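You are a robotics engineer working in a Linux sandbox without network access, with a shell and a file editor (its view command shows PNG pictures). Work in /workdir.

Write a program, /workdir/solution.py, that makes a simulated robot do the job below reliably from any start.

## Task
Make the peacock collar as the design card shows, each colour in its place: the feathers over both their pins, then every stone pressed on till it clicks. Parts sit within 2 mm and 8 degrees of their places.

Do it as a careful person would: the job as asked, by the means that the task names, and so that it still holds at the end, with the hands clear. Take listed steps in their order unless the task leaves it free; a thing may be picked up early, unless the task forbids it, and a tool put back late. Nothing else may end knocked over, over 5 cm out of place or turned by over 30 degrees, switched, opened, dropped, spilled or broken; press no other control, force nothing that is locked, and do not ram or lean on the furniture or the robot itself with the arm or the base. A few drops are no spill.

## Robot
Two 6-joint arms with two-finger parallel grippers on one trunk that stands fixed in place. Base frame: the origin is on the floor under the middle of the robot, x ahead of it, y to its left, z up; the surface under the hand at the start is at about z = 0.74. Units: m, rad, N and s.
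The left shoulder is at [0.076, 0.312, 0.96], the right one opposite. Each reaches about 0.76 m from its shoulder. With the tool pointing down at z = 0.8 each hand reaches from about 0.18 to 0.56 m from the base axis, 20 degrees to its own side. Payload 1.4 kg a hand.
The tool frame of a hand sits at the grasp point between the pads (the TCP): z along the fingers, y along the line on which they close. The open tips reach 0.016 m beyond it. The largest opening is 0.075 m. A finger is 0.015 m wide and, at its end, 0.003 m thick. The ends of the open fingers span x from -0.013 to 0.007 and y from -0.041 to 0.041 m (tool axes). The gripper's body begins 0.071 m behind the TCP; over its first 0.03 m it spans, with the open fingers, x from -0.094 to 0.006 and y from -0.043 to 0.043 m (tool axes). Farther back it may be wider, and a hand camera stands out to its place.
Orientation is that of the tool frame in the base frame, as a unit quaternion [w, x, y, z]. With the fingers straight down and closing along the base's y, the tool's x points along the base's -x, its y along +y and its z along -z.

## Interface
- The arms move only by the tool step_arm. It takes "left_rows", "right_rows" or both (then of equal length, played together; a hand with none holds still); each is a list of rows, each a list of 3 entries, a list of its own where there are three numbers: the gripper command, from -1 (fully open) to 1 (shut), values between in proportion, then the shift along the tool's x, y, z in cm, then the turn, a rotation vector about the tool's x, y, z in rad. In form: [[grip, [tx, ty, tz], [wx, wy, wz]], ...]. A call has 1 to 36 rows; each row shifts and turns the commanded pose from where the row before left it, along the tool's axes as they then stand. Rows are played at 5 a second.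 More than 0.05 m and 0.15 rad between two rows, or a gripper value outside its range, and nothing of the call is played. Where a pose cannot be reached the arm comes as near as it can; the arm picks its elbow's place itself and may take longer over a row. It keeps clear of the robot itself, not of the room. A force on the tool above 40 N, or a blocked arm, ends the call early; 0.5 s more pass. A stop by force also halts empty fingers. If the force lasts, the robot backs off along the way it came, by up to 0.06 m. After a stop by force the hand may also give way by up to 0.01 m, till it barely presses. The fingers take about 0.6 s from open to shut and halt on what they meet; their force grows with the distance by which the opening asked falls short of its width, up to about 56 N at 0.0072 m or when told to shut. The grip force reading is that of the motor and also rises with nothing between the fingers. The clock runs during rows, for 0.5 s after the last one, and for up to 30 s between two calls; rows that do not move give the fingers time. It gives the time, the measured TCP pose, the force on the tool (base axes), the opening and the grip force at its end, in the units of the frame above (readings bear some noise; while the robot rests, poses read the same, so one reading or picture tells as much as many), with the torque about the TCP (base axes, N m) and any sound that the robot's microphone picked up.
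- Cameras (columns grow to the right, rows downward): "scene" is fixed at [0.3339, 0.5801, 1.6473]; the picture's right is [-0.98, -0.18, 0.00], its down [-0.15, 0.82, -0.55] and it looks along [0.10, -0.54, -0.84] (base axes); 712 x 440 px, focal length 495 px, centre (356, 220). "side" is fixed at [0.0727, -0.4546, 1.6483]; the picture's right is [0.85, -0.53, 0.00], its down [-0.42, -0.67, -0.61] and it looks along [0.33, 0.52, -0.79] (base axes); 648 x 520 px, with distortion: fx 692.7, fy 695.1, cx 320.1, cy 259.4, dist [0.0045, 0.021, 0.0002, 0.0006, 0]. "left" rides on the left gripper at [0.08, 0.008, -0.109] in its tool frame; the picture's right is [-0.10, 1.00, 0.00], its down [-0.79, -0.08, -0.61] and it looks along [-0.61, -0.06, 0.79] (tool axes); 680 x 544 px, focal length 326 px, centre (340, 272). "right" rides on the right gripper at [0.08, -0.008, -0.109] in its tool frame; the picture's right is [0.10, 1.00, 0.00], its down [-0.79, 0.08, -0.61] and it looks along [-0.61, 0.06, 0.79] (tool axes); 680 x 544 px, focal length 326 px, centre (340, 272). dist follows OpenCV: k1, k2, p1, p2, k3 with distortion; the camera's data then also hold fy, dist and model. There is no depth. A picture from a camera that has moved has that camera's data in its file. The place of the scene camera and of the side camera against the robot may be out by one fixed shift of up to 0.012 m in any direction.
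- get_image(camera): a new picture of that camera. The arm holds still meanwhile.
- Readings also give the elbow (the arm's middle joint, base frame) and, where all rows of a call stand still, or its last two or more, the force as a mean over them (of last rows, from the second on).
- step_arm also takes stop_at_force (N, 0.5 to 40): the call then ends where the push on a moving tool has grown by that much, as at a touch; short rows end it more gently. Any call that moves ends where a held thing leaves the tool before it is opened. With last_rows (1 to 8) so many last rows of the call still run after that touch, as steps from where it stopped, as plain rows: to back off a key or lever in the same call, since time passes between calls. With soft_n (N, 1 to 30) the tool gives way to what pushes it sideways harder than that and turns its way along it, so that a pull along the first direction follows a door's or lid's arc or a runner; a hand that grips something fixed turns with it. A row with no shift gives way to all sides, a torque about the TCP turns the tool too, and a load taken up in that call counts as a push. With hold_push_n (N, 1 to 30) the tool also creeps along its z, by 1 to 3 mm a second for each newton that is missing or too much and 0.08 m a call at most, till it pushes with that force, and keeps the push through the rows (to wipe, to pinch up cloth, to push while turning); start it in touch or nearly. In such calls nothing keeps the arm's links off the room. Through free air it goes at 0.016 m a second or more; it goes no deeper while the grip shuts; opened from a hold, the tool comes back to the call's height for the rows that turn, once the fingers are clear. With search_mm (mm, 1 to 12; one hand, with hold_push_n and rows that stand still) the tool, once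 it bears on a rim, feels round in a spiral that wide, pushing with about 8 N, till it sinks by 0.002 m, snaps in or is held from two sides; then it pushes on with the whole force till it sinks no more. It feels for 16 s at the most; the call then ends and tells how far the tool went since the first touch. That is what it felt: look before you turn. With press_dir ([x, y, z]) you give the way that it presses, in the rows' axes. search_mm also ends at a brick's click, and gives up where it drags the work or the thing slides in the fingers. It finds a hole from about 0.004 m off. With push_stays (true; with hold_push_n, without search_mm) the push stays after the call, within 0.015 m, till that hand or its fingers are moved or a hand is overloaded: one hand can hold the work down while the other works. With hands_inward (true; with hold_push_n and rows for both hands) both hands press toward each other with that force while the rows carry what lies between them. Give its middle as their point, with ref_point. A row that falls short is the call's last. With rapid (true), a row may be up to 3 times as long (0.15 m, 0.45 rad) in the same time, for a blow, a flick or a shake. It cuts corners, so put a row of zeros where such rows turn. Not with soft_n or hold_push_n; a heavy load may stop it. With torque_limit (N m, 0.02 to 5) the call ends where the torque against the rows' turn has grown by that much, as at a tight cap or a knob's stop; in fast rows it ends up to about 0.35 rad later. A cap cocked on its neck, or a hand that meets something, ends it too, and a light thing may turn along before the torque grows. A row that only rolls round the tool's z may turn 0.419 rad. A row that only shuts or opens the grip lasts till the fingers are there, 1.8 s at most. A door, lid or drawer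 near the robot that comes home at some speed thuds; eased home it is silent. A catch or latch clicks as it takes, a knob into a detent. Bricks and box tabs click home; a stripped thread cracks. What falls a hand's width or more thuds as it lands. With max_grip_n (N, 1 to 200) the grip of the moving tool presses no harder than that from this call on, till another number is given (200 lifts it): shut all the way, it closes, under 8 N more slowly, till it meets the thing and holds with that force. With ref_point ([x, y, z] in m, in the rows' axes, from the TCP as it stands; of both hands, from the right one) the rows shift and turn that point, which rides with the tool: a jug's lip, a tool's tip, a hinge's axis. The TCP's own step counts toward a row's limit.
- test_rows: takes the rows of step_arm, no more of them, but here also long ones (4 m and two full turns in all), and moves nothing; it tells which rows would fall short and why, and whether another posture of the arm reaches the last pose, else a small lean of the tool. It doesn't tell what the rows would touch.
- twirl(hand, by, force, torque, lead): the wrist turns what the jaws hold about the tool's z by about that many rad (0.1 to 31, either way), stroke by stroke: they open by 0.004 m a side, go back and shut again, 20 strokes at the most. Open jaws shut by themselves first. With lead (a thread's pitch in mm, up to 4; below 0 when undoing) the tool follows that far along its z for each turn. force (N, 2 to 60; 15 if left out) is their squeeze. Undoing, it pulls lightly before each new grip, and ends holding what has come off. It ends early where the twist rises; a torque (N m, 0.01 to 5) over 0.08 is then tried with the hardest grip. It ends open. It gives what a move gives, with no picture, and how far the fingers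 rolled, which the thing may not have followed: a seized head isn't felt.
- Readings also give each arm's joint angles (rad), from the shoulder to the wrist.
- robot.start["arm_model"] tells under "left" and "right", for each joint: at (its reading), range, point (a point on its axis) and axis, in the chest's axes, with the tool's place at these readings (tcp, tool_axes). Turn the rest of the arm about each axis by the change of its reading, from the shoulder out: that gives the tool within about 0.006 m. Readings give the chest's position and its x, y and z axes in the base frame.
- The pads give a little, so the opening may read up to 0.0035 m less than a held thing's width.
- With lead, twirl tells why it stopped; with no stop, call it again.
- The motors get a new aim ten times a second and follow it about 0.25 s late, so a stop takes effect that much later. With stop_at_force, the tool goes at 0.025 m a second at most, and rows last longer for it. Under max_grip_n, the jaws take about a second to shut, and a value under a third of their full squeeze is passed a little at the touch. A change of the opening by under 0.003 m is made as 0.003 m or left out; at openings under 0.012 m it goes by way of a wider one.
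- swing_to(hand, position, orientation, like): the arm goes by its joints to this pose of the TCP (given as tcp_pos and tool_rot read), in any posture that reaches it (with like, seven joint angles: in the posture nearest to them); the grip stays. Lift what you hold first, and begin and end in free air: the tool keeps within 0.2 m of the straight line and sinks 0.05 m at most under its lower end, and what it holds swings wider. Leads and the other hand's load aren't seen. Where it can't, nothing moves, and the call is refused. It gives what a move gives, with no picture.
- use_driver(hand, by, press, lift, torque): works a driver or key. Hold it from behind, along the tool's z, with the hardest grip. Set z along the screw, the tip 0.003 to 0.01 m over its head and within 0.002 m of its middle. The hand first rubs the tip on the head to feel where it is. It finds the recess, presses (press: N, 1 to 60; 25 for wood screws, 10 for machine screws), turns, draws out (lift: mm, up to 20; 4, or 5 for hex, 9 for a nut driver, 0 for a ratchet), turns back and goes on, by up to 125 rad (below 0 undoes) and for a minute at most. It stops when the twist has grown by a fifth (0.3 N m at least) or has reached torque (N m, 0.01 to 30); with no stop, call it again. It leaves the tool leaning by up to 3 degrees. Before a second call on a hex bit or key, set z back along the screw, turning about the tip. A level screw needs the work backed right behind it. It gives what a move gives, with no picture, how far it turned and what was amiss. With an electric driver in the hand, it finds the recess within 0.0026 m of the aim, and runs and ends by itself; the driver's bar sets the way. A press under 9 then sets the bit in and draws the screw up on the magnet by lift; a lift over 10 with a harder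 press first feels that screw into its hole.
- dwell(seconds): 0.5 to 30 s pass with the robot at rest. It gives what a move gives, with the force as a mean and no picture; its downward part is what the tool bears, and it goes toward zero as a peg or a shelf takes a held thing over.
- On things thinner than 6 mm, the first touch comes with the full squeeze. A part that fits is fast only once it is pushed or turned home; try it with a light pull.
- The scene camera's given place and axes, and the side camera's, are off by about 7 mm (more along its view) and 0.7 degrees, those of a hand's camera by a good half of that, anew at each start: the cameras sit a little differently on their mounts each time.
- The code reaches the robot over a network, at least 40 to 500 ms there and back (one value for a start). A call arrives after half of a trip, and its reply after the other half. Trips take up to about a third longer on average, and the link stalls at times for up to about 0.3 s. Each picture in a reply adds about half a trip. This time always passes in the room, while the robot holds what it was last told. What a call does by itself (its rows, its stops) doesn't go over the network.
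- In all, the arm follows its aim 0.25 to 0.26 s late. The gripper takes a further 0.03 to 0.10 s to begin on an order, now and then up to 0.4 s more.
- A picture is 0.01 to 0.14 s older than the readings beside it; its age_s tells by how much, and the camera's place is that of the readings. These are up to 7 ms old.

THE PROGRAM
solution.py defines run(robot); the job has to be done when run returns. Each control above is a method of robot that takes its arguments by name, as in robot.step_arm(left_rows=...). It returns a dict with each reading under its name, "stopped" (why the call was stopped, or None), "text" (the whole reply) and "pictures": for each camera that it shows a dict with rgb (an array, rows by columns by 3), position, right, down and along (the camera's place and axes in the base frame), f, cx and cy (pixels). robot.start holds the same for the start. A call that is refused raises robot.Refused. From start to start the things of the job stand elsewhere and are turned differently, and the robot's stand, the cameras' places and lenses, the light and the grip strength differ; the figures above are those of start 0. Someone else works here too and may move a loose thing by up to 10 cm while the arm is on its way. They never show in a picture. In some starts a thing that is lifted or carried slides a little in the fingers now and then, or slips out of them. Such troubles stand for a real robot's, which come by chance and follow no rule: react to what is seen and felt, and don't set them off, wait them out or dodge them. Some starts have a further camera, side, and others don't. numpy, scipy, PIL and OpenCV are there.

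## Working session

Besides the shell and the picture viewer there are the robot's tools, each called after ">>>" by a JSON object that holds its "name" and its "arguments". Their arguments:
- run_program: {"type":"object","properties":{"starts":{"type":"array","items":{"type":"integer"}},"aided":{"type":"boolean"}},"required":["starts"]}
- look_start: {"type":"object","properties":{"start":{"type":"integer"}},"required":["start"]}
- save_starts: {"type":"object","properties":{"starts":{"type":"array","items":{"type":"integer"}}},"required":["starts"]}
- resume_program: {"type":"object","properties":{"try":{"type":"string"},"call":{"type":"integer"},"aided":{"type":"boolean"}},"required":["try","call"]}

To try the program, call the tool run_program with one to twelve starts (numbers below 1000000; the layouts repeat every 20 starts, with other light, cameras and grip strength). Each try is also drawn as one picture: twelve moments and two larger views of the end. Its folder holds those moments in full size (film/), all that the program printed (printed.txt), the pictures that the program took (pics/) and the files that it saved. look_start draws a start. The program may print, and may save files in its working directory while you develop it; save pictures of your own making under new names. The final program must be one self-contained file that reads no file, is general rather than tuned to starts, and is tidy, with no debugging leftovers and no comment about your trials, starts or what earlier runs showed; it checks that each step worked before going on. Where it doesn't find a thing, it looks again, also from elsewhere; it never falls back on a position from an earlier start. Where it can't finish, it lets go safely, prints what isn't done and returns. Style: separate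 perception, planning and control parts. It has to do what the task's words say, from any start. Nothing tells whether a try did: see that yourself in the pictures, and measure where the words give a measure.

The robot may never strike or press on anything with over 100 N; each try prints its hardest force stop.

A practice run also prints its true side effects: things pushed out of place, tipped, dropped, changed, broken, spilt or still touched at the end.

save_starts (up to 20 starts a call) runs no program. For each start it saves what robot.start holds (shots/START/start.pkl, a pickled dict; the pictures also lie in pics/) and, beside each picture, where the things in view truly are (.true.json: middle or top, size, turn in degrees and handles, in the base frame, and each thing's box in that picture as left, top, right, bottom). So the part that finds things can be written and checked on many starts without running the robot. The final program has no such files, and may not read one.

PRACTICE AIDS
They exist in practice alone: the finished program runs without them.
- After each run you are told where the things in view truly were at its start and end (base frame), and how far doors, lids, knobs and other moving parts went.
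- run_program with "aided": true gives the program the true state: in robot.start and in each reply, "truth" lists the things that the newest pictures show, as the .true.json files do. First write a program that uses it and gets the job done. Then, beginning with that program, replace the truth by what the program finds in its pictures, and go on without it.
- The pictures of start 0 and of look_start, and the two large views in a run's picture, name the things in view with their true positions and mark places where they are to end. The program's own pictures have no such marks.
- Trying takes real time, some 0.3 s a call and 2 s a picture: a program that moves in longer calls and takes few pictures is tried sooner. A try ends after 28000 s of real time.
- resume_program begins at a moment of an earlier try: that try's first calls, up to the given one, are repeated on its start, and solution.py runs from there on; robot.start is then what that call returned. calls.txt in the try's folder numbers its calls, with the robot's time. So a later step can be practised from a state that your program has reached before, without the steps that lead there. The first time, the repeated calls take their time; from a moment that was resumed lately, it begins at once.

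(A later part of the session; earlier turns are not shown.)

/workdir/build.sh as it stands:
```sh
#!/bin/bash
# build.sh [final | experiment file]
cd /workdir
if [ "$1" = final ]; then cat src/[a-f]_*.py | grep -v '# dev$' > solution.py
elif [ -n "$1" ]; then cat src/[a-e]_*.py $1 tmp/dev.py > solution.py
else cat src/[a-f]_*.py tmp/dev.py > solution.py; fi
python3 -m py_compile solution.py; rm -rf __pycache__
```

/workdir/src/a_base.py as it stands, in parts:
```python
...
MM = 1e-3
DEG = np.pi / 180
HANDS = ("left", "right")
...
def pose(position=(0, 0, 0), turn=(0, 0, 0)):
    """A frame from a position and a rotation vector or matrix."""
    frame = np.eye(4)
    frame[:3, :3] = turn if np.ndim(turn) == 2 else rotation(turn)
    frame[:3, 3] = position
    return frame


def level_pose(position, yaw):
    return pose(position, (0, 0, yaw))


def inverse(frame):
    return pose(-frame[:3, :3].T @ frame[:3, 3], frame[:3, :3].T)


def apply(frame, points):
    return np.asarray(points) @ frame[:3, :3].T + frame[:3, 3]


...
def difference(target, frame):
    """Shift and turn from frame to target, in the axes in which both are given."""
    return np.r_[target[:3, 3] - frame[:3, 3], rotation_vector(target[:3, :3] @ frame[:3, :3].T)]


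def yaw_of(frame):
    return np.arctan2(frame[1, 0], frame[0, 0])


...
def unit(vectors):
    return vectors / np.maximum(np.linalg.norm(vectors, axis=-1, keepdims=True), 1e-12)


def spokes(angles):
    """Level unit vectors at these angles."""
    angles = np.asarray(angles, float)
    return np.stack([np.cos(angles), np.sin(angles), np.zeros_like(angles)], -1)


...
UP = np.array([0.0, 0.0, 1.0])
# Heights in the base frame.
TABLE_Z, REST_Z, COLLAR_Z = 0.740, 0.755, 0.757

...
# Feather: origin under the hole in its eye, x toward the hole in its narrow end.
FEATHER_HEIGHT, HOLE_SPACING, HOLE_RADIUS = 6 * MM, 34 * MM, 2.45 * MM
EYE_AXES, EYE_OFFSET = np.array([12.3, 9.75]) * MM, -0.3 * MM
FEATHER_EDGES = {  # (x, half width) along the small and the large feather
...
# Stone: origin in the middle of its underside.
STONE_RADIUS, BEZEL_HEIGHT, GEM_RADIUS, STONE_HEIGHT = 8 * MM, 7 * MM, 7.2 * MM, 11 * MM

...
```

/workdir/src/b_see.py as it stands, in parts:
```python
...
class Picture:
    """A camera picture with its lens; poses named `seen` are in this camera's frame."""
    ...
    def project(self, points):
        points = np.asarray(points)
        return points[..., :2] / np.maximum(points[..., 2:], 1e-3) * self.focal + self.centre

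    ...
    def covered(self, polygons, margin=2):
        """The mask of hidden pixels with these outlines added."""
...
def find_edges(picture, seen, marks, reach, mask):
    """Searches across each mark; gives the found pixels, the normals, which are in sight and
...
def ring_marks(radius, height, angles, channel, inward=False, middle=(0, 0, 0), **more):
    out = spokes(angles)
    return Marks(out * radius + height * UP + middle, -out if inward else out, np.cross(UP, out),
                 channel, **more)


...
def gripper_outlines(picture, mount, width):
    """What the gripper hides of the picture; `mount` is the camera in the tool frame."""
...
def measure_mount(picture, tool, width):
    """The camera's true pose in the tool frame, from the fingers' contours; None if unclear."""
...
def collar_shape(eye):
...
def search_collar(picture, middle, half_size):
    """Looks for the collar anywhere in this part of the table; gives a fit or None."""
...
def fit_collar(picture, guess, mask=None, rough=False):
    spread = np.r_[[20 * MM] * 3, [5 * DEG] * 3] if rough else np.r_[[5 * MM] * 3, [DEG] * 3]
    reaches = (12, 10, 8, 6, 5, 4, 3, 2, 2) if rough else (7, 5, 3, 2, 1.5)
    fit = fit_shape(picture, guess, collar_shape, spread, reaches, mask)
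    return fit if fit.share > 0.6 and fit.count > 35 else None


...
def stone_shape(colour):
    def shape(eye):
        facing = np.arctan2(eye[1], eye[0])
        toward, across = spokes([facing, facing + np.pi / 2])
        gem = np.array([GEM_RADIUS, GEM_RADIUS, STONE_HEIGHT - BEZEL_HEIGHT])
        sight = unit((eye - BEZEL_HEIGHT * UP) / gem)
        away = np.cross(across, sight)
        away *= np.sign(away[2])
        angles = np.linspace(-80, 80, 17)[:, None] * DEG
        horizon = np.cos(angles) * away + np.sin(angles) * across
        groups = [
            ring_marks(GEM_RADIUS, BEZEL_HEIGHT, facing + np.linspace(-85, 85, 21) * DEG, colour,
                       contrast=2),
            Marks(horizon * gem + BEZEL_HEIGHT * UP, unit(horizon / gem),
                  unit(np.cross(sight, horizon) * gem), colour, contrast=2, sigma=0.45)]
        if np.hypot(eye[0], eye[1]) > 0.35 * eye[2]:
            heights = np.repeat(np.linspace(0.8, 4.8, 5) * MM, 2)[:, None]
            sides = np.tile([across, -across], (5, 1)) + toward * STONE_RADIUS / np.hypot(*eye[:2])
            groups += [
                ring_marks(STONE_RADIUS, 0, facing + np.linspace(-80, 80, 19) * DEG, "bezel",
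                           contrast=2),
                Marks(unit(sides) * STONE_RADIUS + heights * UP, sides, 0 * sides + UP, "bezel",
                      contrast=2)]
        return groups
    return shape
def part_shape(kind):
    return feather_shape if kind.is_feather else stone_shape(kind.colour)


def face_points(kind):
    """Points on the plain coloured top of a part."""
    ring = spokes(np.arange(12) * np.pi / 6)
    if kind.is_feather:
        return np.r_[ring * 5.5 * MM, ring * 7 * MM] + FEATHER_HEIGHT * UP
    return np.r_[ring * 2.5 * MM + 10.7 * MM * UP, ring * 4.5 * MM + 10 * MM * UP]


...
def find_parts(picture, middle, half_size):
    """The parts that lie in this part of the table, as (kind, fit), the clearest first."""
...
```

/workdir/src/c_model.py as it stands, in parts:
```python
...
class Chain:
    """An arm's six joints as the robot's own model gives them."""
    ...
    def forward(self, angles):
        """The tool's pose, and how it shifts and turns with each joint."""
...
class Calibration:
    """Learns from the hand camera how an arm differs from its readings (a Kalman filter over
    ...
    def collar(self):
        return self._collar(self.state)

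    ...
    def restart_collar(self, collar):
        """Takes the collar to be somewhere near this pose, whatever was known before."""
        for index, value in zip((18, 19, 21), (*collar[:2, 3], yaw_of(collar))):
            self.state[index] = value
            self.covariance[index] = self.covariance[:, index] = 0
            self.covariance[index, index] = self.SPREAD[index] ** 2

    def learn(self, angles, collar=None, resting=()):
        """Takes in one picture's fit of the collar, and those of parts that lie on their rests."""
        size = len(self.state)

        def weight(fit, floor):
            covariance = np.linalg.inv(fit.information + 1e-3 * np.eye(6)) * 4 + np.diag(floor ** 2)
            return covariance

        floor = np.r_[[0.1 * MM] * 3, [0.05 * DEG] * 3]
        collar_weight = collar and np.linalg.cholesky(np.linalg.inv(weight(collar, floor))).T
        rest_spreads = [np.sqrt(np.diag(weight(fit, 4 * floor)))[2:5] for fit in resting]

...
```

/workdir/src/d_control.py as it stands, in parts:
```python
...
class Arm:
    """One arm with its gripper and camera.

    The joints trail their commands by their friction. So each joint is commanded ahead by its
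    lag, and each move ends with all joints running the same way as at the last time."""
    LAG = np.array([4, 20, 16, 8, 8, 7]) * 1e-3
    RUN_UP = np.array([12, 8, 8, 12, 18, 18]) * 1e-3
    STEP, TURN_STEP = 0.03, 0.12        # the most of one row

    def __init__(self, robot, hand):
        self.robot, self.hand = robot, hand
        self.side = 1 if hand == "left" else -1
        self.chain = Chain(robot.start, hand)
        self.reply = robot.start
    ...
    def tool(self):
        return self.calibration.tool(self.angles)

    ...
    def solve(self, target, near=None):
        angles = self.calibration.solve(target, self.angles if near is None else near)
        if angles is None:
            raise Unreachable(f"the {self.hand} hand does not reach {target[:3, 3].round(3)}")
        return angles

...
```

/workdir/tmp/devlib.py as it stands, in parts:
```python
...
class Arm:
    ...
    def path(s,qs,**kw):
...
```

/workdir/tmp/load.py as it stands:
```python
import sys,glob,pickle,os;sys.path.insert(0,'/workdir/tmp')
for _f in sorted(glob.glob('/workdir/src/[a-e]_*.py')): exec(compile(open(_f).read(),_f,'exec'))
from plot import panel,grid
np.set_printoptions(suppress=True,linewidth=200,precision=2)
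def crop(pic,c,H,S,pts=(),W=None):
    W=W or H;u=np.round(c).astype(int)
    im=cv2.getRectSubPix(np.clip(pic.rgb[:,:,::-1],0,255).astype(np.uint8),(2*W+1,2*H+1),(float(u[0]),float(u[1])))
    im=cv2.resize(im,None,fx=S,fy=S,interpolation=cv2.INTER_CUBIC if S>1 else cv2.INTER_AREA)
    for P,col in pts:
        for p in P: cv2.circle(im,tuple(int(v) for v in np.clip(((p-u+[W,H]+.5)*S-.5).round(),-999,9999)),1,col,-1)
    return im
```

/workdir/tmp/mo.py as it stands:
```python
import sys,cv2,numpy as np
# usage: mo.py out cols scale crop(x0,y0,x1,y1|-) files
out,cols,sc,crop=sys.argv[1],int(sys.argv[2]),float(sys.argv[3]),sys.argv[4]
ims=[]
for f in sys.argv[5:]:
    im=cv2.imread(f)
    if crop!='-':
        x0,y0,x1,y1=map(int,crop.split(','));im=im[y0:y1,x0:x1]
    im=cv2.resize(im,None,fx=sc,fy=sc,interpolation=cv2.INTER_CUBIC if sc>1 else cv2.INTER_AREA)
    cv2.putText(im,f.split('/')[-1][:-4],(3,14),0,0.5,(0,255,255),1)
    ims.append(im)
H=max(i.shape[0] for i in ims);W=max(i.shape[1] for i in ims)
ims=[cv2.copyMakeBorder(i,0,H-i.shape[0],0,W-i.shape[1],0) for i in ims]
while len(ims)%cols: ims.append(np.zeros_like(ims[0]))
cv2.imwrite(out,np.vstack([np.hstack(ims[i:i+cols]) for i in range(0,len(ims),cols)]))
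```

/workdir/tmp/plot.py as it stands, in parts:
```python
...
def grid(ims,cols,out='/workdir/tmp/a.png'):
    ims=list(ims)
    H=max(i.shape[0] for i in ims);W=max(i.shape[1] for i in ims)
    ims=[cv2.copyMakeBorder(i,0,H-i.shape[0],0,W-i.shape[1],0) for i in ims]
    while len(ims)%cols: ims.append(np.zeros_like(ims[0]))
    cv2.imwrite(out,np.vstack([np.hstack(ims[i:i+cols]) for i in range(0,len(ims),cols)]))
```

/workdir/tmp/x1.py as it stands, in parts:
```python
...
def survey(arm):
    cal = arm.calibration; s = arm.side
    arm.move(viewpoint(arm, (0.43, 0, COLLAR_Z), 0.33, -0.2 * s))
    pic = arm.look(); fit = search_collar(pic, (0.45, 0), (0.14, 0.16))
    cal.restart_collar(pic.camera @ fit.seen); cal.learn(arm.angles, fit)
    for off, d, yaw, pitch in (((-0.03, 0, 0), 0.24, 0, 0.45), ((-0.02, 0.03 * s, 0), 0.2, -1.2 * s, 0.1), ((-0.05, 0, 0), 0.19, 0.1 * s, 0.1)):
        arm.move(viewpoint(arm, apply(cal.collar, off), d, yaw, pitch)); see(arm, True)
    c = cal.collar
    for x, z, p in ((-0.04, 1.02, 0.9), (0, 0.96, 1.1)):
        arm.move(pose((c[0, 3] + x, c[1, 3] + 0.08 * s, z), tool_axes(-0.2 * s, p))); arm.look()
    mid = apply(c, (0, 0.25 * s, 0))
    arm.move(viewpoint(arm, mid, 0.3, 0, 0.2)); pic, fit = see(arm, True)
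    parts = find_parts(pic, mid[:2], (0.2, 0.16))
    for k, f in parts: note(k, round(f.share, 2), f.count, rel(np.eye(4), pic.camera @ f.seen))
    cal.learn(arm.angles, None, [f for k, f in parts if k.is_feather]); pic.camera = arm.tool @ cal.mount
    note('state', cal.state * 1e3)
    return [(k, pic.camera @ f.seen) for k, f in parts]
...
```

```bash
cd /workdir && P=runs/008_start3/pics; python3 tmp/mo.py tmp/a.png 3 0.8 - $P/0{14,16,19,24,26,31,33,35,40}_left.png; sed -n 20,45p runs/008_start3/calls.txt | cut -c1-200
```

```text
20 34.9 s step_arm
21 35.0 s get_image
22 36.5 s step_arm
23 36.7 s get_image
24 40.2 s step_arm
25 40.3 s get_image
26 42.7 s step_arm
27 42.8 s get_image
28 45.1 s step_arm
29 45.2 s get_image
30 46.4 s step_arm
31 46.5 s get_image
32 48.0 s step_arm
33 48.1 s get_image
34 51.4 s step_arm
35 51.6 s get_image
```

View /workdir/tmp/a.png

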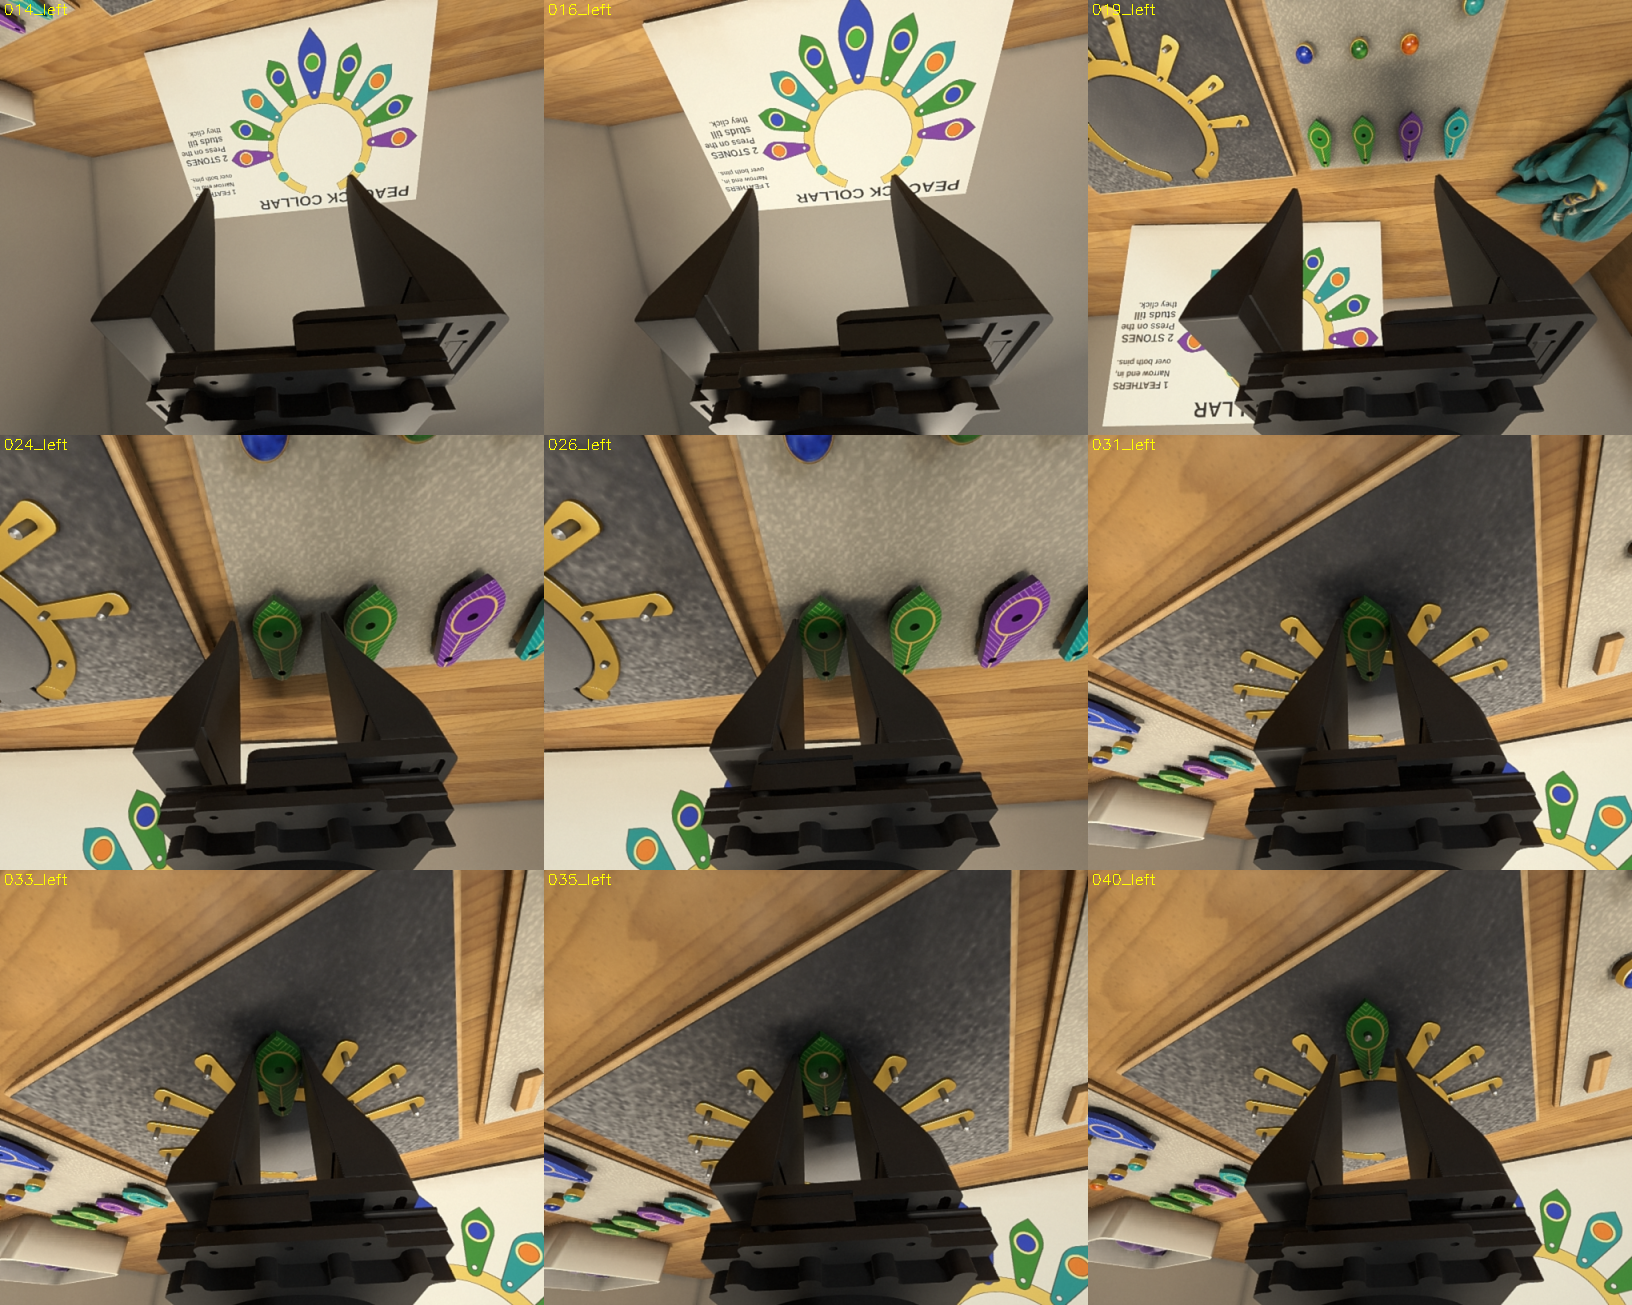

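```bash
cd /workdir && cat >> tmp/load.py <<'E'
import json
def note(*a): pass
def runlog(run):
    """log entries with pictures attached and the latest readings"""
    d=glob.glob(f'/workdir/runs/{run}_*')[0];L=pickle.load(open(d+'/log.pkl','rb'))
    fs=sorted([f for f in glob.glob(d+'/pics/*.png') if not os.path.basename(f).startswith('000_')],key=lambda f:int(os.path.basename(f).split('_')[0]));k=0;last=None
    for i,e in enumerate(L):
        e['n']=i+1
        if e['name']=='get_image':
            e['h']=e['args']['camera'];e['file']=fs[k] if k<len(fs) else None;k+=1;e['last']=last
        elif 'left_tcp_pos' in e['r']: last=e['r']
    return L
def shot(e): return dict(e['pic'][e['h']],rgb=cv2.imread(e['file'])[:,:,::-1])
def rel(a,b):
    d=difference(inverse(a)@b,np.eye(4));return np.r_[d[:3]/MM,d[3:]/DEG]
E
cat > tmp/ba2.py <<'E'
exec(open('/workdir/tmp/load.py').read())
from scipy.optimize import least_squares
from scipy.sparse import lil_matrix
st=pickle.load(open('shots/3/start.pkl','rb'))
L=pickle.load(open('runs/004_start3/log.pkl','rb'))
items=[(e['h'],e['pic'],e['r'],e['tag']) for e in L if e['k']=='pic' and e['tag'] in('collar','parts')]
items+=[('left',shot(e),e['last'],'008') for e in runlog('008') if e['name']=='get_image' and e['n'] in(3,5,7,9,15,17,19)]
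cals={}
for h in HANDS:
    ch=Chain(st,h);cals[h]=c=Calibration(ch,measure_mount(Picture(st['pictures'][h]),ch.forward(ch.start)[0],0.075));c.restart_collar(level_pose((0.397,0.04,0),0.01))
def mk(h,p,r):
    pic=Picture(p);q=np.array(r[h+'_joint angles'])[Chain.JOINTS];c=cals[h];pic.camera=c.tool(q)@c.mount
    pic.hidden=pic.covered(gripper_outlines(pic,c.mount,r[h+'_gripper_width']));return pic,q
for h,p,r,t in items:
    pic,q=mk(h,p,r)
    f=search_collar(pic,(0.397,0.04),(0.04,0.04))
    if f: cals[h].learn(q,f)
truth=json.load(open('shots/3/pics/000_scene.true.json'))['things']
tp=np.array([t['centre'] for t in truth])
PICS=[];OBS=[];PARTS=[]
for h,p,r,t in items:
    pic,q=mk(h,p,r);c=cals[h];f=fit_collar(pic,inverse(pic.camera)@c.collar,rough=True)
    W=level_pose((0.397,0.04,0.757),0.01)@inverse(c.collar)
    pic.camera=W@(c.collar@inverse(f.seen) if f and f.share>.85 and f.count>100 else pic.camera)
    o=[(len(PICS),-1)] if f and f.share>.85 and f.count>100 else []
    for k,g in find_parts(pic,(0.37,0.04),(0.15,0.42)):
        w=pic.camera@g.seen
        if g.seen[2,3]>0.3 or g.share<0.7 or abs(unit(w[:3,3]-pic.camera[:3,3])[2])<0.55: continue
        j=[i for i,(kk,ww) in enumerate(PARTS) if kk==k and np.linalg.norm(ww[:2,3]-w[:2,3])<0.02]
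        if not j: PARTS.append((k,level_pose([*w[:2,3],0.755],yaw_of(w)*k.is_feather)));j=[len(PARTS)-1]
        o.append((len(PICS),j[0],g.seen))
    if len(o)>=2 or (o and o[0][1]<0):
        OBS+=[x if len(x)==3 else (*x,f.seen) for x in o];PICS.append(pic)
print(len(PICS),len(OBS),len(PARTS))
names='scale ea eb eo hs hr  La Lb Lo R bh gr sh co Lco'.split()
g=np.array([1000,12.3,9.75,-.3,34,2.45,12.3,9.75,-.3,8,7,7.2,11,9,2.5])
def marks(j,g,eye):
    global EYE_AXES,EYE_OFFSET,HOLE_SPACING,HOLE_RADIUS,STONE_RADIUS,BEZEL_HEIGHT,GEM_RADIUS,STONE_HEIGHT
    if j<0:
        if 'CS' not in globals() or True: G=collar_shape(eye)
        for m in G: m.points=m.points*g[0]/1000
        return G
    k=PARTS[j][0];o=6 if k.large else 1
    EYE_AXES=g[o:o+2]*MM;EYE_OFFSET=g[o+2]*MM;HOLE_SPACING,HOLE_RADIUS=g[4:6]*MM;STONE_RADIUS,BEZEL_HEIGHT,GEM_RADIUS,STONE_HEIGHT=g[9:13]*MM
    return part_shape(k)(eye)
C=level_pose((0.397,0.04,0.757),0.01);PW=[w for k,w in PARTS];cams=[p.camera for p in PICS];seens=[o[2] for o in OBS]
TR={j:tp[np.argmin(np.linalg.norm(tp[:,:2]-w[:2,3],axis=1))] for j,w in enumerate(PW) if np.linalg.norm(tp[:,:2]-w[:2,3],axis=1).min()<0.022}
nG=len(g);nP=len(PW)
for it in range(3):
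    D=[]
    for (i,j,_),S in zip(OBS,seens):
        eye=inverse(S)[:3,3];G=marks(j,g,eye);E=[find_edges(PICS[i],S,m,2,None) for m in G]
        m,n,_,ok=(np.concatenate(a) for a in zip(*E));P=np.concatenate([x.points for x in G])
        dP=np.array([np.concatenate([x.points for x in marks(j,g+0.01*e,eye)])-P for e in np.eye(nG)])/0.01
        D.append((P[ok],dP[:,ok],m[ok],n[ok],np.concatenate([[k]*len(x.points) for k,x in enumerate(G)])[ok]))
    def unpack(x):
        c=level_pose(C[:3,3]+x[nG:nG+3]*MM,yaw_of(C)+x[nG+3]*MM);o=nG+4
        pw=[level_pose(w[:3,3]+np.r_[x[o+3*j:o+3*j+2]*MM,0],yaw_of(w)+x[o+3*j+2]*1e-2*PARTS[j][0].is_feather) for j,w in enumerate(PW)];o+=3*nP
        return g+x[:nG],c,pw,[cm@pose(x[o+6*i:o+6*i+3]*MM,x[o+6*i+3:o+6*i+6]*3e-3) for i,cm in enumerate(cams)]
    def fun(x):
        gg,c,pw,cs=unpack(x);o=[]
        for (i,j,_),(P,dP,m,n,_) in zip(OBS,D):
            o.append(((PICS[i].project(apply(inverse(cs[i])@(c if j<0 else pw[j]),P+np.tensordot(x[:nG],dP,1)))-m)*n).sum(1))
        for j,t in TR.items():
            k=PARTS[j][0];o.append((apply(pw[j],(gg[13+k.large]*MM*k.is_feather,0,0))-t)[:2]/MM*0.8)
        return np.concatenate(o+[x*0.02])
    N=nG+4+3*nP+6*len(cams);x=np.zeros(N)
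    for k in range(5):
        r=fun(x);J=np.array([(fun(x+1e-3*e)-r)/1e-3 for e in np.eye(N)]).T if k in(0,2) else J
        w=1/(1+(r/(0.4 if k>1 or it else 5))**2);x-=np.linalg.solve(J.T@(w[:,None]*J),J.T@(w*r))
    g,C,PW,cams=unpack(x);seens=[inverse(cams[i])@(C if j<0 else PW[j]) for i,j,_ in OBS]
    print(dict(zip(names,g.round(2).tolist())),C[:3,3]*1e3,np.median(abs(r)),flush=True)
r=fun(x);o=0;R={}
for (i,j,_),d in zip(OBS,D):
    for k in set(d[4]): R.setdefault((PARTS[j][0].name if j>=0 else 'c',int(k)),[]).extend(r[o:o+len(d[4])][d[4]==k])
    o+=len(d[4])
for k,v in R.items(): print(k,len(v),np.round([np.median(v),np.median(np.abs(v))],2))
pickle.dump(([p.rgb.astype(np.uint8) for p in PICS],cams,[(k.name,k.colour,k.large) for k,w in PARTS],PW,[(i,j) for i,j,_ in OBS],C),open('tmp/ba2.pkl','wb'))
E
time python3 tmp/ba2.py
```

```text
32 100 26
{'scale': 1001.82, 'ea': 12.45, 'eb': 9.99, 'eo': 20.02, 'hs': 54.49, 'hr': 2.38, 'La': 12.3, 'Lb': 9.75, 'Lo': -0.3, 'R': 8.07, 'bh': 6.81, 'gr': 7.24, 'sh': 10.28, 'co': 29.44, 'Lco': 2.5} [399.44  34.77 758.56] 0.09177839396121548
{'scale': 1001.95, 'ea': 12.45, 'eb': 9.99, 'eo': 25.53, 'hs': 60.0, 'hr': 2.38, 'La': 12.3, 'Lb': 9.75, 'Lo': -0.3, 'R': 8.03, 'bh': 6.82, 'gr': 7.22, 'sh': 10.25, 'co': 34.95, 'Lco': 2.5} [399.42  34.76 758.55] 0.09024484772525831
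{'scale': 1001.93, 'ea': 12.45, 'eb': 9.99, 'eo': 26.24, 'hs': 60.7, 'hr': 2.38, 'La': 12.3, 'Lb': 9.75, 'Lo': -0.3, 'R': 8.03, 'bh': 6.82, 'gr': 7.22, 'sh': 10.26, 'co': 35.67, 'Lco': 2.5} [399.39  34.76 758.55] 0.09011389848862908
('c', 0) 935 [-0.06  0.13]
('c', 1) 1290 [0.02 0.1 ]
('c', 2) 4635 [-0.08  0.12]
('feather', 0) 3012 [0.02 0.58]
('feather', 1) 256 [-0.12  0.33]
('feather', 2) 738 [0.08 0.52]
('stone', 0) 444 [0.04 0.2 ]
('stone', 1) 346 [0.05 0.17]
('stone', 2) 329 [0.05 0.14]
('stone', 3) 173 [-0.46  0.47]
real	0m33.088s
user	0m33.509s
sys	0m0.893s
```

```bash
cd /workdir && python3 - <<'E'
s=open('tmp/ba2.py').read()
s=s.replace("    return part_shape(k)(eye)\n","    return part_shape(k)(eye)+([ring_marks(g[15]*MM,FEATHER_HEIGHT,np.arange(0,360,24)*DEG,'dark')] if k.is_feather else [])\n")
s=s.replace("co Lco'","co Lco er'").replace("11,9,2.5])","10.3,9,2.5,2.45])").replace("g=np.array([1000,12.3,9.75,-.3,34,","g=np.array([1000,12.45,10,-.3,34,")
s=s.replace("C=level_pose((0.397,0.04,0.757),0.01);PW","print([(str(k),(w[:2,3]*1e3).round().tolist()) for k,w in PARTS])\nC=level_pose((0.397,0.04,0.757),0.01);PW")
s+='''
ims=[]
for (i,j,_),S in sorted(zip(OBS,seens),key=lambda a:a[1][2,3]):
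    if j<0: continue
    k=PARTS[j][0]
    if sum(x[0]==k.name for x in ims)<6: ims.append((k.name,crop(PICS[i],PICS[i].project(apply(S,[0.012*k.is_feather,0,0.005])),64 if k.is_feather else 28,4 if k.is_feather else 8,[(np.concatenate([PICS[i].project(apply(S,m.points)) for m in marks(j,g,inverse(S)[:3,3])]),(0,0,255))],W=32 if k.is_feather else 28)))
grid([x[1] for x in ims if x[0]=='feather'],6);grid([x[1] for x in ims if x[0]=='stone'],3,'tmp/b.png')
'''
open('tmp/ba2.py','w').write(s)
E
time python3 tmp/ba2.py
```

```text
32 100 26
[('green feather', [424.0, 228.0]), ('green feather', [425.0, 278.0]), ('teal feather', [415.0, -163.0]), ('purple feather', [419.0, -213.0]), ('blue stone', [339.0, 234.0]), ('green stone', [340.0, 288.0]), ('blue stone', [284.0, 238.0]), ('teal feather', [427.0, 385.0]), ('purple feather', [426.0, 334.0]), ('orange stone', [338.0, 331.0]), ('orange stone', [281.0, 332.0]), ('teal stone', [317.0, 381.0]), ('green feather', [365.0, -334.0]), ('teal feather', [378.0, -182.0]), ('purple feather', [374.0, -232.0]), ('green feather', [370.0, -284.0]), ('teal stone', [288.0, -229.0]), ('teal feather', [334.0, -157.0]), ('purple feather', [319.0, -205.0]), ('teal stone', [238.0, -187.0]), ('blue stone', [225.0, -231.0]), ('teal feather', [358.0, -168.0]), ('purple feather', [355.0, -217.0]), ('green feather', [482.0, 203.0]), ('purple feather', [407.0, -229.0]), ('teal stone', [334.0, -228.0])]
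{'scale': 1001.78, 'ea': 12.45, 'eb': 9.99, 'eo': -0.42, 'hs': 34.06, 'hr': 2.37, 'La': 12.3, 'Lb': 9.75, 'Lo': -0.3, 'R': 8.07, 'bh': 6.82, 'gr': 7.24, 'sh': 10.25, 'co': 9.06, 'Lco': 2.5, 'er': 2.45} [399.36  34.78 758.57] 0.09271336336222774
{'scale': 1001.84, 'ea': 12.45, 'eb': 9.99, 'eo': -0.42, 'hs': 34.06, 'hr': 2.37, 'La': 12.3, 'Lb': 9.75, 'Lo': -0.3, 'R': 8.03, 'bh': 6.82, 'gr': 7.22, 'sh': 10.26, 'co': 9.02, 'Lco': 2.5, 'er': 2.45} [399.37  34.77 758.57] 0.09072887761154697
{'scale': 1001.85, 'ea': 12.45, 'eb': 9.99, 'eo': -0.42, 'hs': 34.06, 'hr': 2.37, 'La': 12.3, 'Lb': 9.75, 'Lo': -0.3, 'R': 8.03, 'bh': 6.83, 'gr': 7.22, 'sh': 10.26, 'co': 9.02, 'Lco': 2.5, 'er': 2.45} [399.37  34.77 758.57] 0.09078120257511622
('c', 0) 935 [-0.06  0.13]
('c', 1) 1290 [0.02 0.1 ]
('c', 2) 4635 [-0.08  0.12]
('feather', 0) 3012 [0.   0.04]
('feather', 1) 1066 [-0.04  0.07]
('feather', 2) 737 [0.04 0.17]
('feather', 3) 792 [0.05 0.18]
('stone', 0) 444 [0.04 0.2 ]
('stone', 1) 346 [0.05 0.17]
('stone', 2) 329 [0.05 0.14]
('stone', 3) 173 [-0.47  0.47]
real	0m28.586s
user	0m28.997s
sys	0m0.782s
```

View /workdir/tmp/b.png

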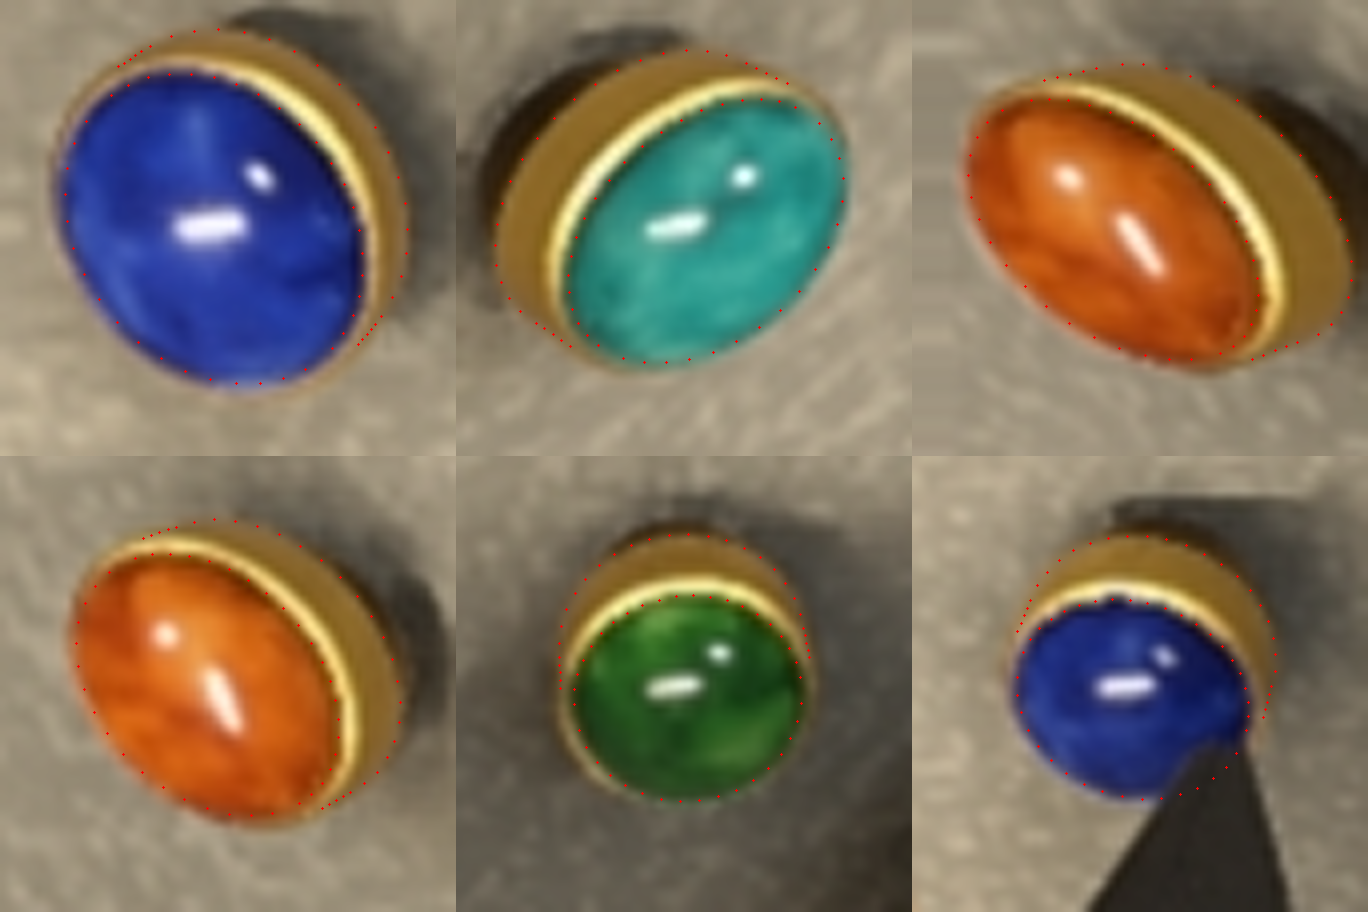

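```bash
cd /workdir && python3 - <<'E'
s=open('src/a_base.py').read()
s=s.replace("0.740, 0.755, 0.757","0.740, 0.755, 0.7586").replace("np.array([12.3, 9.75]) * MM, -0.3 * MM","np.array([12.43, 9.97]) * MM, -0.42 * MM").replace("34 * MM, 2.45 * MM","34 * MM, 2.4 * MM")
s=s.replace("8 * MM, 7 * MM, 7.2 * MM, 11 * MM","8 * MM, 6.8 * MM, 7.2 * MM, 10.25 * MM")
open('src/a_base.py','w').write(s)
s=open('src/b_see.py').read()
a=s.index("            heights = np.repeat");b=s.index("        return groups")
s=s[:a]+'''            groups.append(ring_marks(STONE_RADIUS, 0, facing + np.linspace(-80, 80, 19) * DEG,
                                     "bezel", contrast=2))
'''+s[b:]
s=s.replace("        toward, across = spokes([facing, facing + np.pi / 2])","        across = spokes(facing + np.pi / 2)")
s=s.replace("ring * 2.5 * MM + 10.7 * MM * UP, ring * 4.5 * MM + 10 * MM * UP","ring * 2.5 * MM + 10 * MM * UP, ring * 4.5 * MM + 9.4 * MM * UP")
open('src/b_see.py','w').write(s)
s=open('src/c_model.py').read()
s=s.replace("        size = len(self.state)\n","        if not (collar or resting):\n            return\n        size = len(self.state)\n")
open('src/c_model.py','w').write(s)
s=open('src/d_control.py').read()
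s=s.replace("np.array([4, 20, 16, 8, 8, 7])","np.array([4.5, 15, 9, 10, 8.5, 7])")
open('src/d_control.py','w').write(s)
E
sed -i 's/for x, z, p in ((-0.04, 1.02, 0.9), (0, 0.96, 1.1)):/for x, z, p in ((-0.04, 1.03, 0.9),):/; s/mid = apply(c, (0, 0.25 \* s, 0))/mid = apply(c, (-0.04, 0.25 * s, 0))/' tmp/x1.py; ./build.sh tmp/x1.py
```

```text
(no output)
```

>>> {"name": "run_program", "arguments": {"starts": [3], "aided": true}}

```text
start 3: the program ran to its end; ended at 71 s after 56 calls; force stops 0; side effects: none; picture: runs/009_start3/film.png
truly, at the start (base frame, m): large feather drop middle [0.283, -0.187, 0.758], turned -176.0 degrees; feather drop middle [0.44, 0.276, 0.758], turned 178.0 degrees; feather drop middle [0.433, -0.274, 0.758], turned -176.0 degrees; feather drop middle [0.443, 0.381, 0.758], turned 178.0 degrees; feather drop middle [0.426, -0.17, 0.758], turned -176.0 degrees; feather drop middle [0.439, 0.225, 0.758], turned 178.0 degrees; feather drop middle [0.436, -0.325, 0.758], turned -176.0 degrees; feather drop middle [0.442, 0.33, 0.758], turned 178.0 degrees; feather drop middle [0.429, -0.221, 0.758], turned -176.0 degrees; snap stone middle [0.344, 0.28, 0.76], turned 88.0 degrees; snap stone middle [0.288, 0.232, 0.76], turned 88.0 degrees; snap stone middle [0.337, -0.279, 0.76], turned 94.0 degrees; snap stone middle [0.29, 0.327, 0.76], turned 88.0 degrees; snap stone middle [0.285, -0.332, 0.76], turned 94.0 degrees; snap stone middle [0.343, 0.23, 0.76], turned 88.0 degrees; snap stone middle [0.279, -0.238, 0.76], turned 94.0 degrees
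truly, at the end (base frame, m): large feather drop middle [0.283, -0.187, 0.758], turned -176.0 degrees; feather drop middle [0.44, 0.276, 0.758], turned 178.0 degrees; feather drop middle [0.433, -0.274, 0.758], turned -176.0 degrees; feather drop middle [0.443, 0.381, 0.758], turned 178.0 degrees; feather drop middle [0.426, -0.17, 0.758], turned -176.0 degrees; feather drop middle [0.309, 0.075, 0.762], turned 156.0 degrees; feather drop middle [0.436, -0.325, 0.758], turned -176.0 degrees; feather drop middle [0.442, 0.33, 0.758], turned 178.0 degrees; feather drop middle [0.429, -0.221, 0.758], turned -176.0 degrees; snap stone middle [0.344, 0.28, 0.76], turned 88.0 degrees; snap stone middle [0.3, 0.079, 0.772], turned 64.0 degrees; snap stone middle [0.337, -0.279, 0.76], turned 94.0 degrees; snap stone middle [0.29, 0.327, 0.76], turned 88.0 degrees; snap stone middle [0.285, -0.332, 0.76], turned 94.0 degrees; snap stone middle [0.343, 0.23, 0.76], turned 88.0 degrees; snap stone middle [0.279, -0.238, 0.76], turned 94.0 degrees
```

```bash
cd /workdir && tail -n +22 runs/009_start3/notes.txt | grep -v '^right\|^chest\|^left joints\|^left_elbow\|^time_s'
```

```text
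[13] teal stone 0.98 56 [318.5 382.9 755.3  -0.2   0.3   4.5]
[13] blue stone 0.98 56 [339.7 237.4 755.7   0.2   0.3   9.4]
[13] teal feather 0.97 77 [430.7 388.5 754.9   0.1   0.   -1.1]
[13] orange stone 0.81 46 [342.9 332.6 754.2   0.1  -0.4  -2.5]
[13] state [ -4.6 -20.3  -9.   13.7  29.1 -27.7   0.   61.9  27.   29.3  -0.1  -0.    0.    0.   -0.3  -0.2  -7.4   0.8 398.6  40.8 757.9   7.4]
[14]   move left dq [-0.9  3.1 -1.7  1.5 -3.6 -3.1] dx [-0.2 -0.1 -0.7] lag [  3.2  13.    7.3 -11.    7.2   7.3]
[15] green feather 1.0 92 [426.2 231.6 752.9   0.1   0.1  -1.2]
[15] green feather 1.0 92 [427.2 282.5 753.3   0.2   0.3  -1.2]
[16]   move left dq [-0.1  1.6 -0.5 -2.2 -1.7 -1.1] dx [ 0.4 -0.3 -0.5] lag [  3.3  12.7   7.4 -10.5   7.6   7.6]
[17] before grip 1.0 92 [-0.2 -0.2 -0.5  0.2  0.1  0.1] [ 0.2 -0.5 -0.9  0.1  0.1 -0. ]
[18] width 0.0255 60.4
[19] gripped (np.float64(1.0), 92, array([-0.2,  0.1,  0.2,  0.6,  0.3, -0.5]))
[21] lifted (np.float64(1.0), 92, array([-0.1,  0. ,  0. ,  0.5,  0.2, -0.5]))
[22]   move left dq [-1.7 -3.4  5.9 -5.3 -5.   0.3] dx [-0.6  0.1 -0.1] lag [ 3.7 13.5  6.  -9.1  8.9  7.6]
[23]    slid [ 0.1 -0.  -0.1 -0.1 -0.   0. ] 1.0 92
[23] hover 0.96 194 innov [-0.  -1.8  2.3 -0.3 -0.   0.1] 
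     PART-SLOT [-1.1  1.5 16.8 -0.2  0.   0.1] F [0.4, 1.5, -0.3]
[24]   move left dq [-0.2 -1.8 -4.4 12.  -0.8 -1.8] dx [-0.6  0.5  1.4] lag [ 3.7 13.5  6.  -9.1  8.9  7.6]
[24] 
[25]    slid [ 0.1  0.  -0.   0.1 -0.6 -0. ] 0.98 90
[25] down 0.96 161 innov [-0.7 -0.8  0.7 -0.1  0.2 -0. ] 
     PART-SLOT [-0.3  0.2  0.4  0.2 -0.4 -0. ] F [0.0, 0.1, 3.1]
[30]   move left dq [ 2.9  5.3 -1.2  2.5  1.3  1.9] dx [-1.  -0.3 -0.9] lag [ 3.  12.2  6.3 -9.8  8.5  7.1]
[31] blue stone 1.0 57 [286.3 237.1 755.1   0.1  -0.6   1. ]
[31] blue stone 1.0 57 [341.8 236.1 755.   -0.2  -0.4   6.2]
[31] orange stone 0.89 51 [287.8 332.5 756.1   0.6  -1.   -4.8]
[31] orange stone 0.81 46 [345.6 333.  753.8   0.1  -0.4   6.9]
[32]   move left dq [1.  3.9 0.5 0.1 0.7 3.1] dx [-1.  -0.  -0.9] lag [ 2.7 11.2  6.1 -9.8  8.4  6.3]
[34] width 0.0153 60.2
[35] gripped (np.float64(0.94), 33, array([ 1.3,  0. ,  1.4,  0.7, -2.4, -0. ]))
[37] lifted (np.float64(0.89), 32, array([ 2.1,  0.2,  1.1,  1.2, -4.8, -0. ]))
[38]   move left dq [ 2.  -3.   1.5 -2.8  1.8  3.4] dx [ 0.2 -0.8  0.6] lag [ 2.2 12.   5.7 -9.1  7.9  5.4]
[39]    slid [-0.5 -0.1  0.2  0.1  1.  -0.1] 0.92 33
[39] hover 0.97 243 innov [-0.8 -0.6  0.6 -0.1  0.1 -0.1] 
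     PART-SLOT [ 0.5 -0.  13.   0.2  0.7  0.1] F [0.2, 0.0, 0.5]
[40]   move left dq [ 1.6 -6.9 -1.5  5.   2.5  0.7] dx [ 0.4 -0.5  2.4] lag [ 2.2 12.   5.7 -9.1  7.9  5.4]
[40] 
[41]    slid [ 0.  -0.  -0.1 -0.4  0.4 -0.2] 0.91 32
[41] down 0.96 221 innov [-1.  -0.5  0.2 -0.   0.2 -0.2] 
     PART-SLOT [ 1.  -0.3  1.3 -0.4  0.1 -0.1] F [0.6, -0.3, 1.8]
[42] 8 time_s: 58.3
left_tcp_pos: [0.2955, 0.0756, 0.7824]
left_tool_rot: [0.049, 0.183, 0.981, -0.04]
left_ft_force: [-1.4, 0.8, 8.2]
left_mean force: [-0.31, 0.84, 7.05]
left_torque: [0.06, 0.02, 0.0]
left_gripper_width: 0.0153
left_gripper_force: 60.8
left_joint angles: [0.707, 0.497, 0.0, 2.032, 0.485, 1.552, 0.34]
[44] 14 time_s: 60.2
left_tcp_pos: [0.2954, 0.0755, 0.7819]
left_tool_rot: [0.049, 0.183, 0.981, -0.04]
left_ft_force: [-1.8, 2.3, 14.0]
left_mean force: [-0.9, 1.79, 12.95]
left_torque: [0.11, 0.01, -0.03]
left_gripper_width: 0.0153
left_gripper_force: 60.2
left_joint angles: [0.707, 0.499, 0.0, 2.032, 0.485, 1.552, 0.34]
[46] 20 time_s: 62.1
left_tcp_pos: [0.2952, 0.0753, 0.7814]
left_tool_rot: [0.047, 0.182, 0.981, -0.038]
left_ft_force: [-1.6, 3.9, 20.0]
left_mean force: [-1.78, 3.05, 18.39]
left_torque: [0.14, 0.02, 0.0]
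left_gripper_width: 0.0152
left_gripper_force: 60.3
left_joint angles: [0.707, 0.504, 0.0, 2.026, 0.49, 1.552, 0.34]
[48] 26 time_s: 63.9
left_tcp_pos: [0.2952, 0.0753, 0.7809]
left_tool_rot: [0.047, 0.182, 0.981, -0.038]
left_ft_force: [-2.8, 5.1, 24.5]
left_mean force: [-2.15, 3.63, 23.68]
left_torque: [0.19, 0.0, 0.04]
left_gripper_width: 0.0152
left_gripper_force: 60.2
left_joint angles: [0.707, 0.506, 0.0, 2.026, 0.489, 1.552, 0.34]
[54] time_s: 68.0
left_tcp_pos: [0.2944, 0.0741, 0.7841]
left_tool_rot: [0.041, 0.183, 0.981, -0.041]
left_ft_force: [-0.6, 1.2, 1.0]
left_torque: [0.02, 0.04, 0.0]
left_gripper_width: 0.0222
left_gripper_force: 0.0
left_joint angles: [0.707, 0.504, 0.0, 2.014, 0.51, 1.541, 0.339]
[55]   move left dq [-3.4 -1.1 -1.8  1.8 -2.6 -0.1] dx [0.9 0.4 0.9] lag [ 3.1 12.2  6.2 -9.5  8.6  5.5]
```

```bash
cd /workdir && cat > tmp/show.py <<'E'
exec(open('/workdir/tmp/load.py').read())
# show.py run n1,n2,.. [scale cx cy H W cols]
L=runlog(sys.argv[1]);ns=[int(x) for x in sys.argv[2].split(',')];a=[float(x) for x in sys.argv[3:]]
S,cx,cy,H,W,cols=a+[4,345,235,55,60,3][len(a):]
ims=[]
for n in ns:
    e=L[n-1];im=crop(Picture(shot(e)),(cx if e['h']=='left' else 680-cx,cy),int(H),S,W=int(W));im=(255*(im/255.)**0.75).astype(np.uint8);cv2.putText(im,str(n),(3,16),0,0.6,(0,255,255),2);ims.append(im)
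grid(ims,int(cols))
E
python3 tmp/show.py 009 33,35,37,39,41,43,49,51,53 4 345 230 50 60; python3 - <<'E'
import pickle
L=pickle.load(open('/workdir/runs/009_start3/log.pkl','rb'))
for i,e in enumerate(L):
    if i>36 and e['name']!='get_image':
        r=e['r'];print(i+1,e['name'],r['left_tcp_pos'],r['left_joint angles'],{k:v for k,v in r.items() if not k.startswith(('left','right','chest','truth','text','time'))},[ (t['name'],t['centre']) for t in r.get('truth',[]) if t['centre'][1]<0.1 and t['centre'][1]>0])
print(L[41]['r']['text'])
E
```

```text
38 step_arm [0.2958, 0.0758, 0.7949] [0.705, 0.48, 0.0, 2.0, 0.553, 1.55, 0.34] {'stopped': None} [('feather drop', [0.309, 0.075, 0.762]), ('snap stone', [0.3, 0.079, 0.784])]
40 step_arm [0.2955, 0.0754, 0.783] [0.707, 0.496, 0.0, 2.032, 0.489, 1.552, 0.34] {'stopped': None} [('feather drop', [0.309, 0.075, 0.762]), ('snap stone', [0.3, 0.079, 0.772])]
42 step_arm [0.2955, 0.0756, 0.7824] [0.707, 0.497, 0.0, 2.032, 0.485, 1.552, 0.34] {'stopped': None} [('feather drop', [0.309, 0.075, 0.762]), ('snap stone', [0.3, 0.079, 0.772])]
44 step_arm [0.2954, 0.0755, 0.7819] [0.707, 0.499, 0.0, 2.032, 0.485, 1.552, 0.34] {'stopped': None} [('feather drop', [0.309, 0.075, 0.762]), ('snap stone', [0.3, 0.079, 0.772])]
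46 step_arm [0.2952, 0.0753, 0.7814] [0.707, 0.504, 0.0, 2.026, 0.49, 1.552, 0.34] {'stopped': None} [('feather drop', [0.309, 0.075, 0.762]), ('snap stone', [0.3, 0.079, 0.772])]
48 step_arm [0.2952, 0.0753, 0.7809] [0.707, 0.506, 0.0, 2.026, 0.489, 1.552, 0.34] {'stopped': None} [('feather drop', [0.309, 0.075, 0.762]), ('snap stone', [0.3, 0.079, 0.772])]
50 step_arm [0.2952, 0.0732, 0.7805] [0.709, 0.515, 0.0, 2.016, 0.496, 1.543, 0.34] {'stopped': None} [('feather drop', [0.309, 0.075, 0.763]), ('snap stone', [0.3, 0.079, 0.772])]
52 step_arm [0.2913, 0.0781, 0.8051] [0.705, 0.44, 0.0, 2.012, 0.578, 1.543, 0.337] {'stopped': None} [('feather drop', [0.309, 0.075, 0.762]), ('snap stone', [0.3, 0.079, 0.772])]
54 swing_to [0.2944, 0.0741, 0.7841] [0.707, 0.504, 0.0, 2.014, 0.51, 1.541, 0.339] {'stopped': None} [('feather drop', [0.309, 0.075, 0.762]), ('snap stone', [0.3, 0.079, 0.772])]
55 step_arm [0.3416, 0.0279, 0.8298] [0.703, 0.613, 0.0, 1.621, 0.819, 1.597, 0.726] {'stopped': None} [('feather drop', [0.309, 0.075, 0.762]), ('snap stone', [0.3, 0.079, 0.772])]
time_s: 58.3
left_tcp_pos: [0.2955, 0.0756, 0.7824]
left_tool_rot: [0.049, 0.183, 0.981, -0.04]
left_ft_force: [-1.4, 0.8, 8.2]
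left_mean force: [-0.31, 0.84, 7.05]
left_torque: [0.06, 0.02, 0.0]
left_gripper_width: 0.0153
left_gripper_force: 60.8
left_joint angles: [0.707, 0.497, 0.0, 2.032, 0.485, 1.552, 0.34]
left_elbow: [0.1708, 0.2051, 1.1921]
right_tcp_pos: [0.2505, -0.4193, 0.9283]
right_tool_rot: [0.048, 0.199, 0.979, -0.011]
right_ft_force: [-0.1, -0.7, 0.0]
right_mean force: [0.17, 0.1, 0.66]
right_torque: [-0.01, 0.04, 0.0]
right_gripper_width: 0.075
right_gripper_force: 0.0
right_joint angles: [-0.541, -0.084, 0.0, 2.1, 1.03, 1.559, -0.14]
right_elbow: [0.0582, -0.299, 1.223]
left joints allow a turn about the tool's z of: [2.443, -1.745]
chest position: [0.0, 0.0001, 0.96]
chest axes: [[1.0, 0.0, 0.0001], [0.0, 1.0, 0.0], [-0.0001, 0.0, 1.0]]
```

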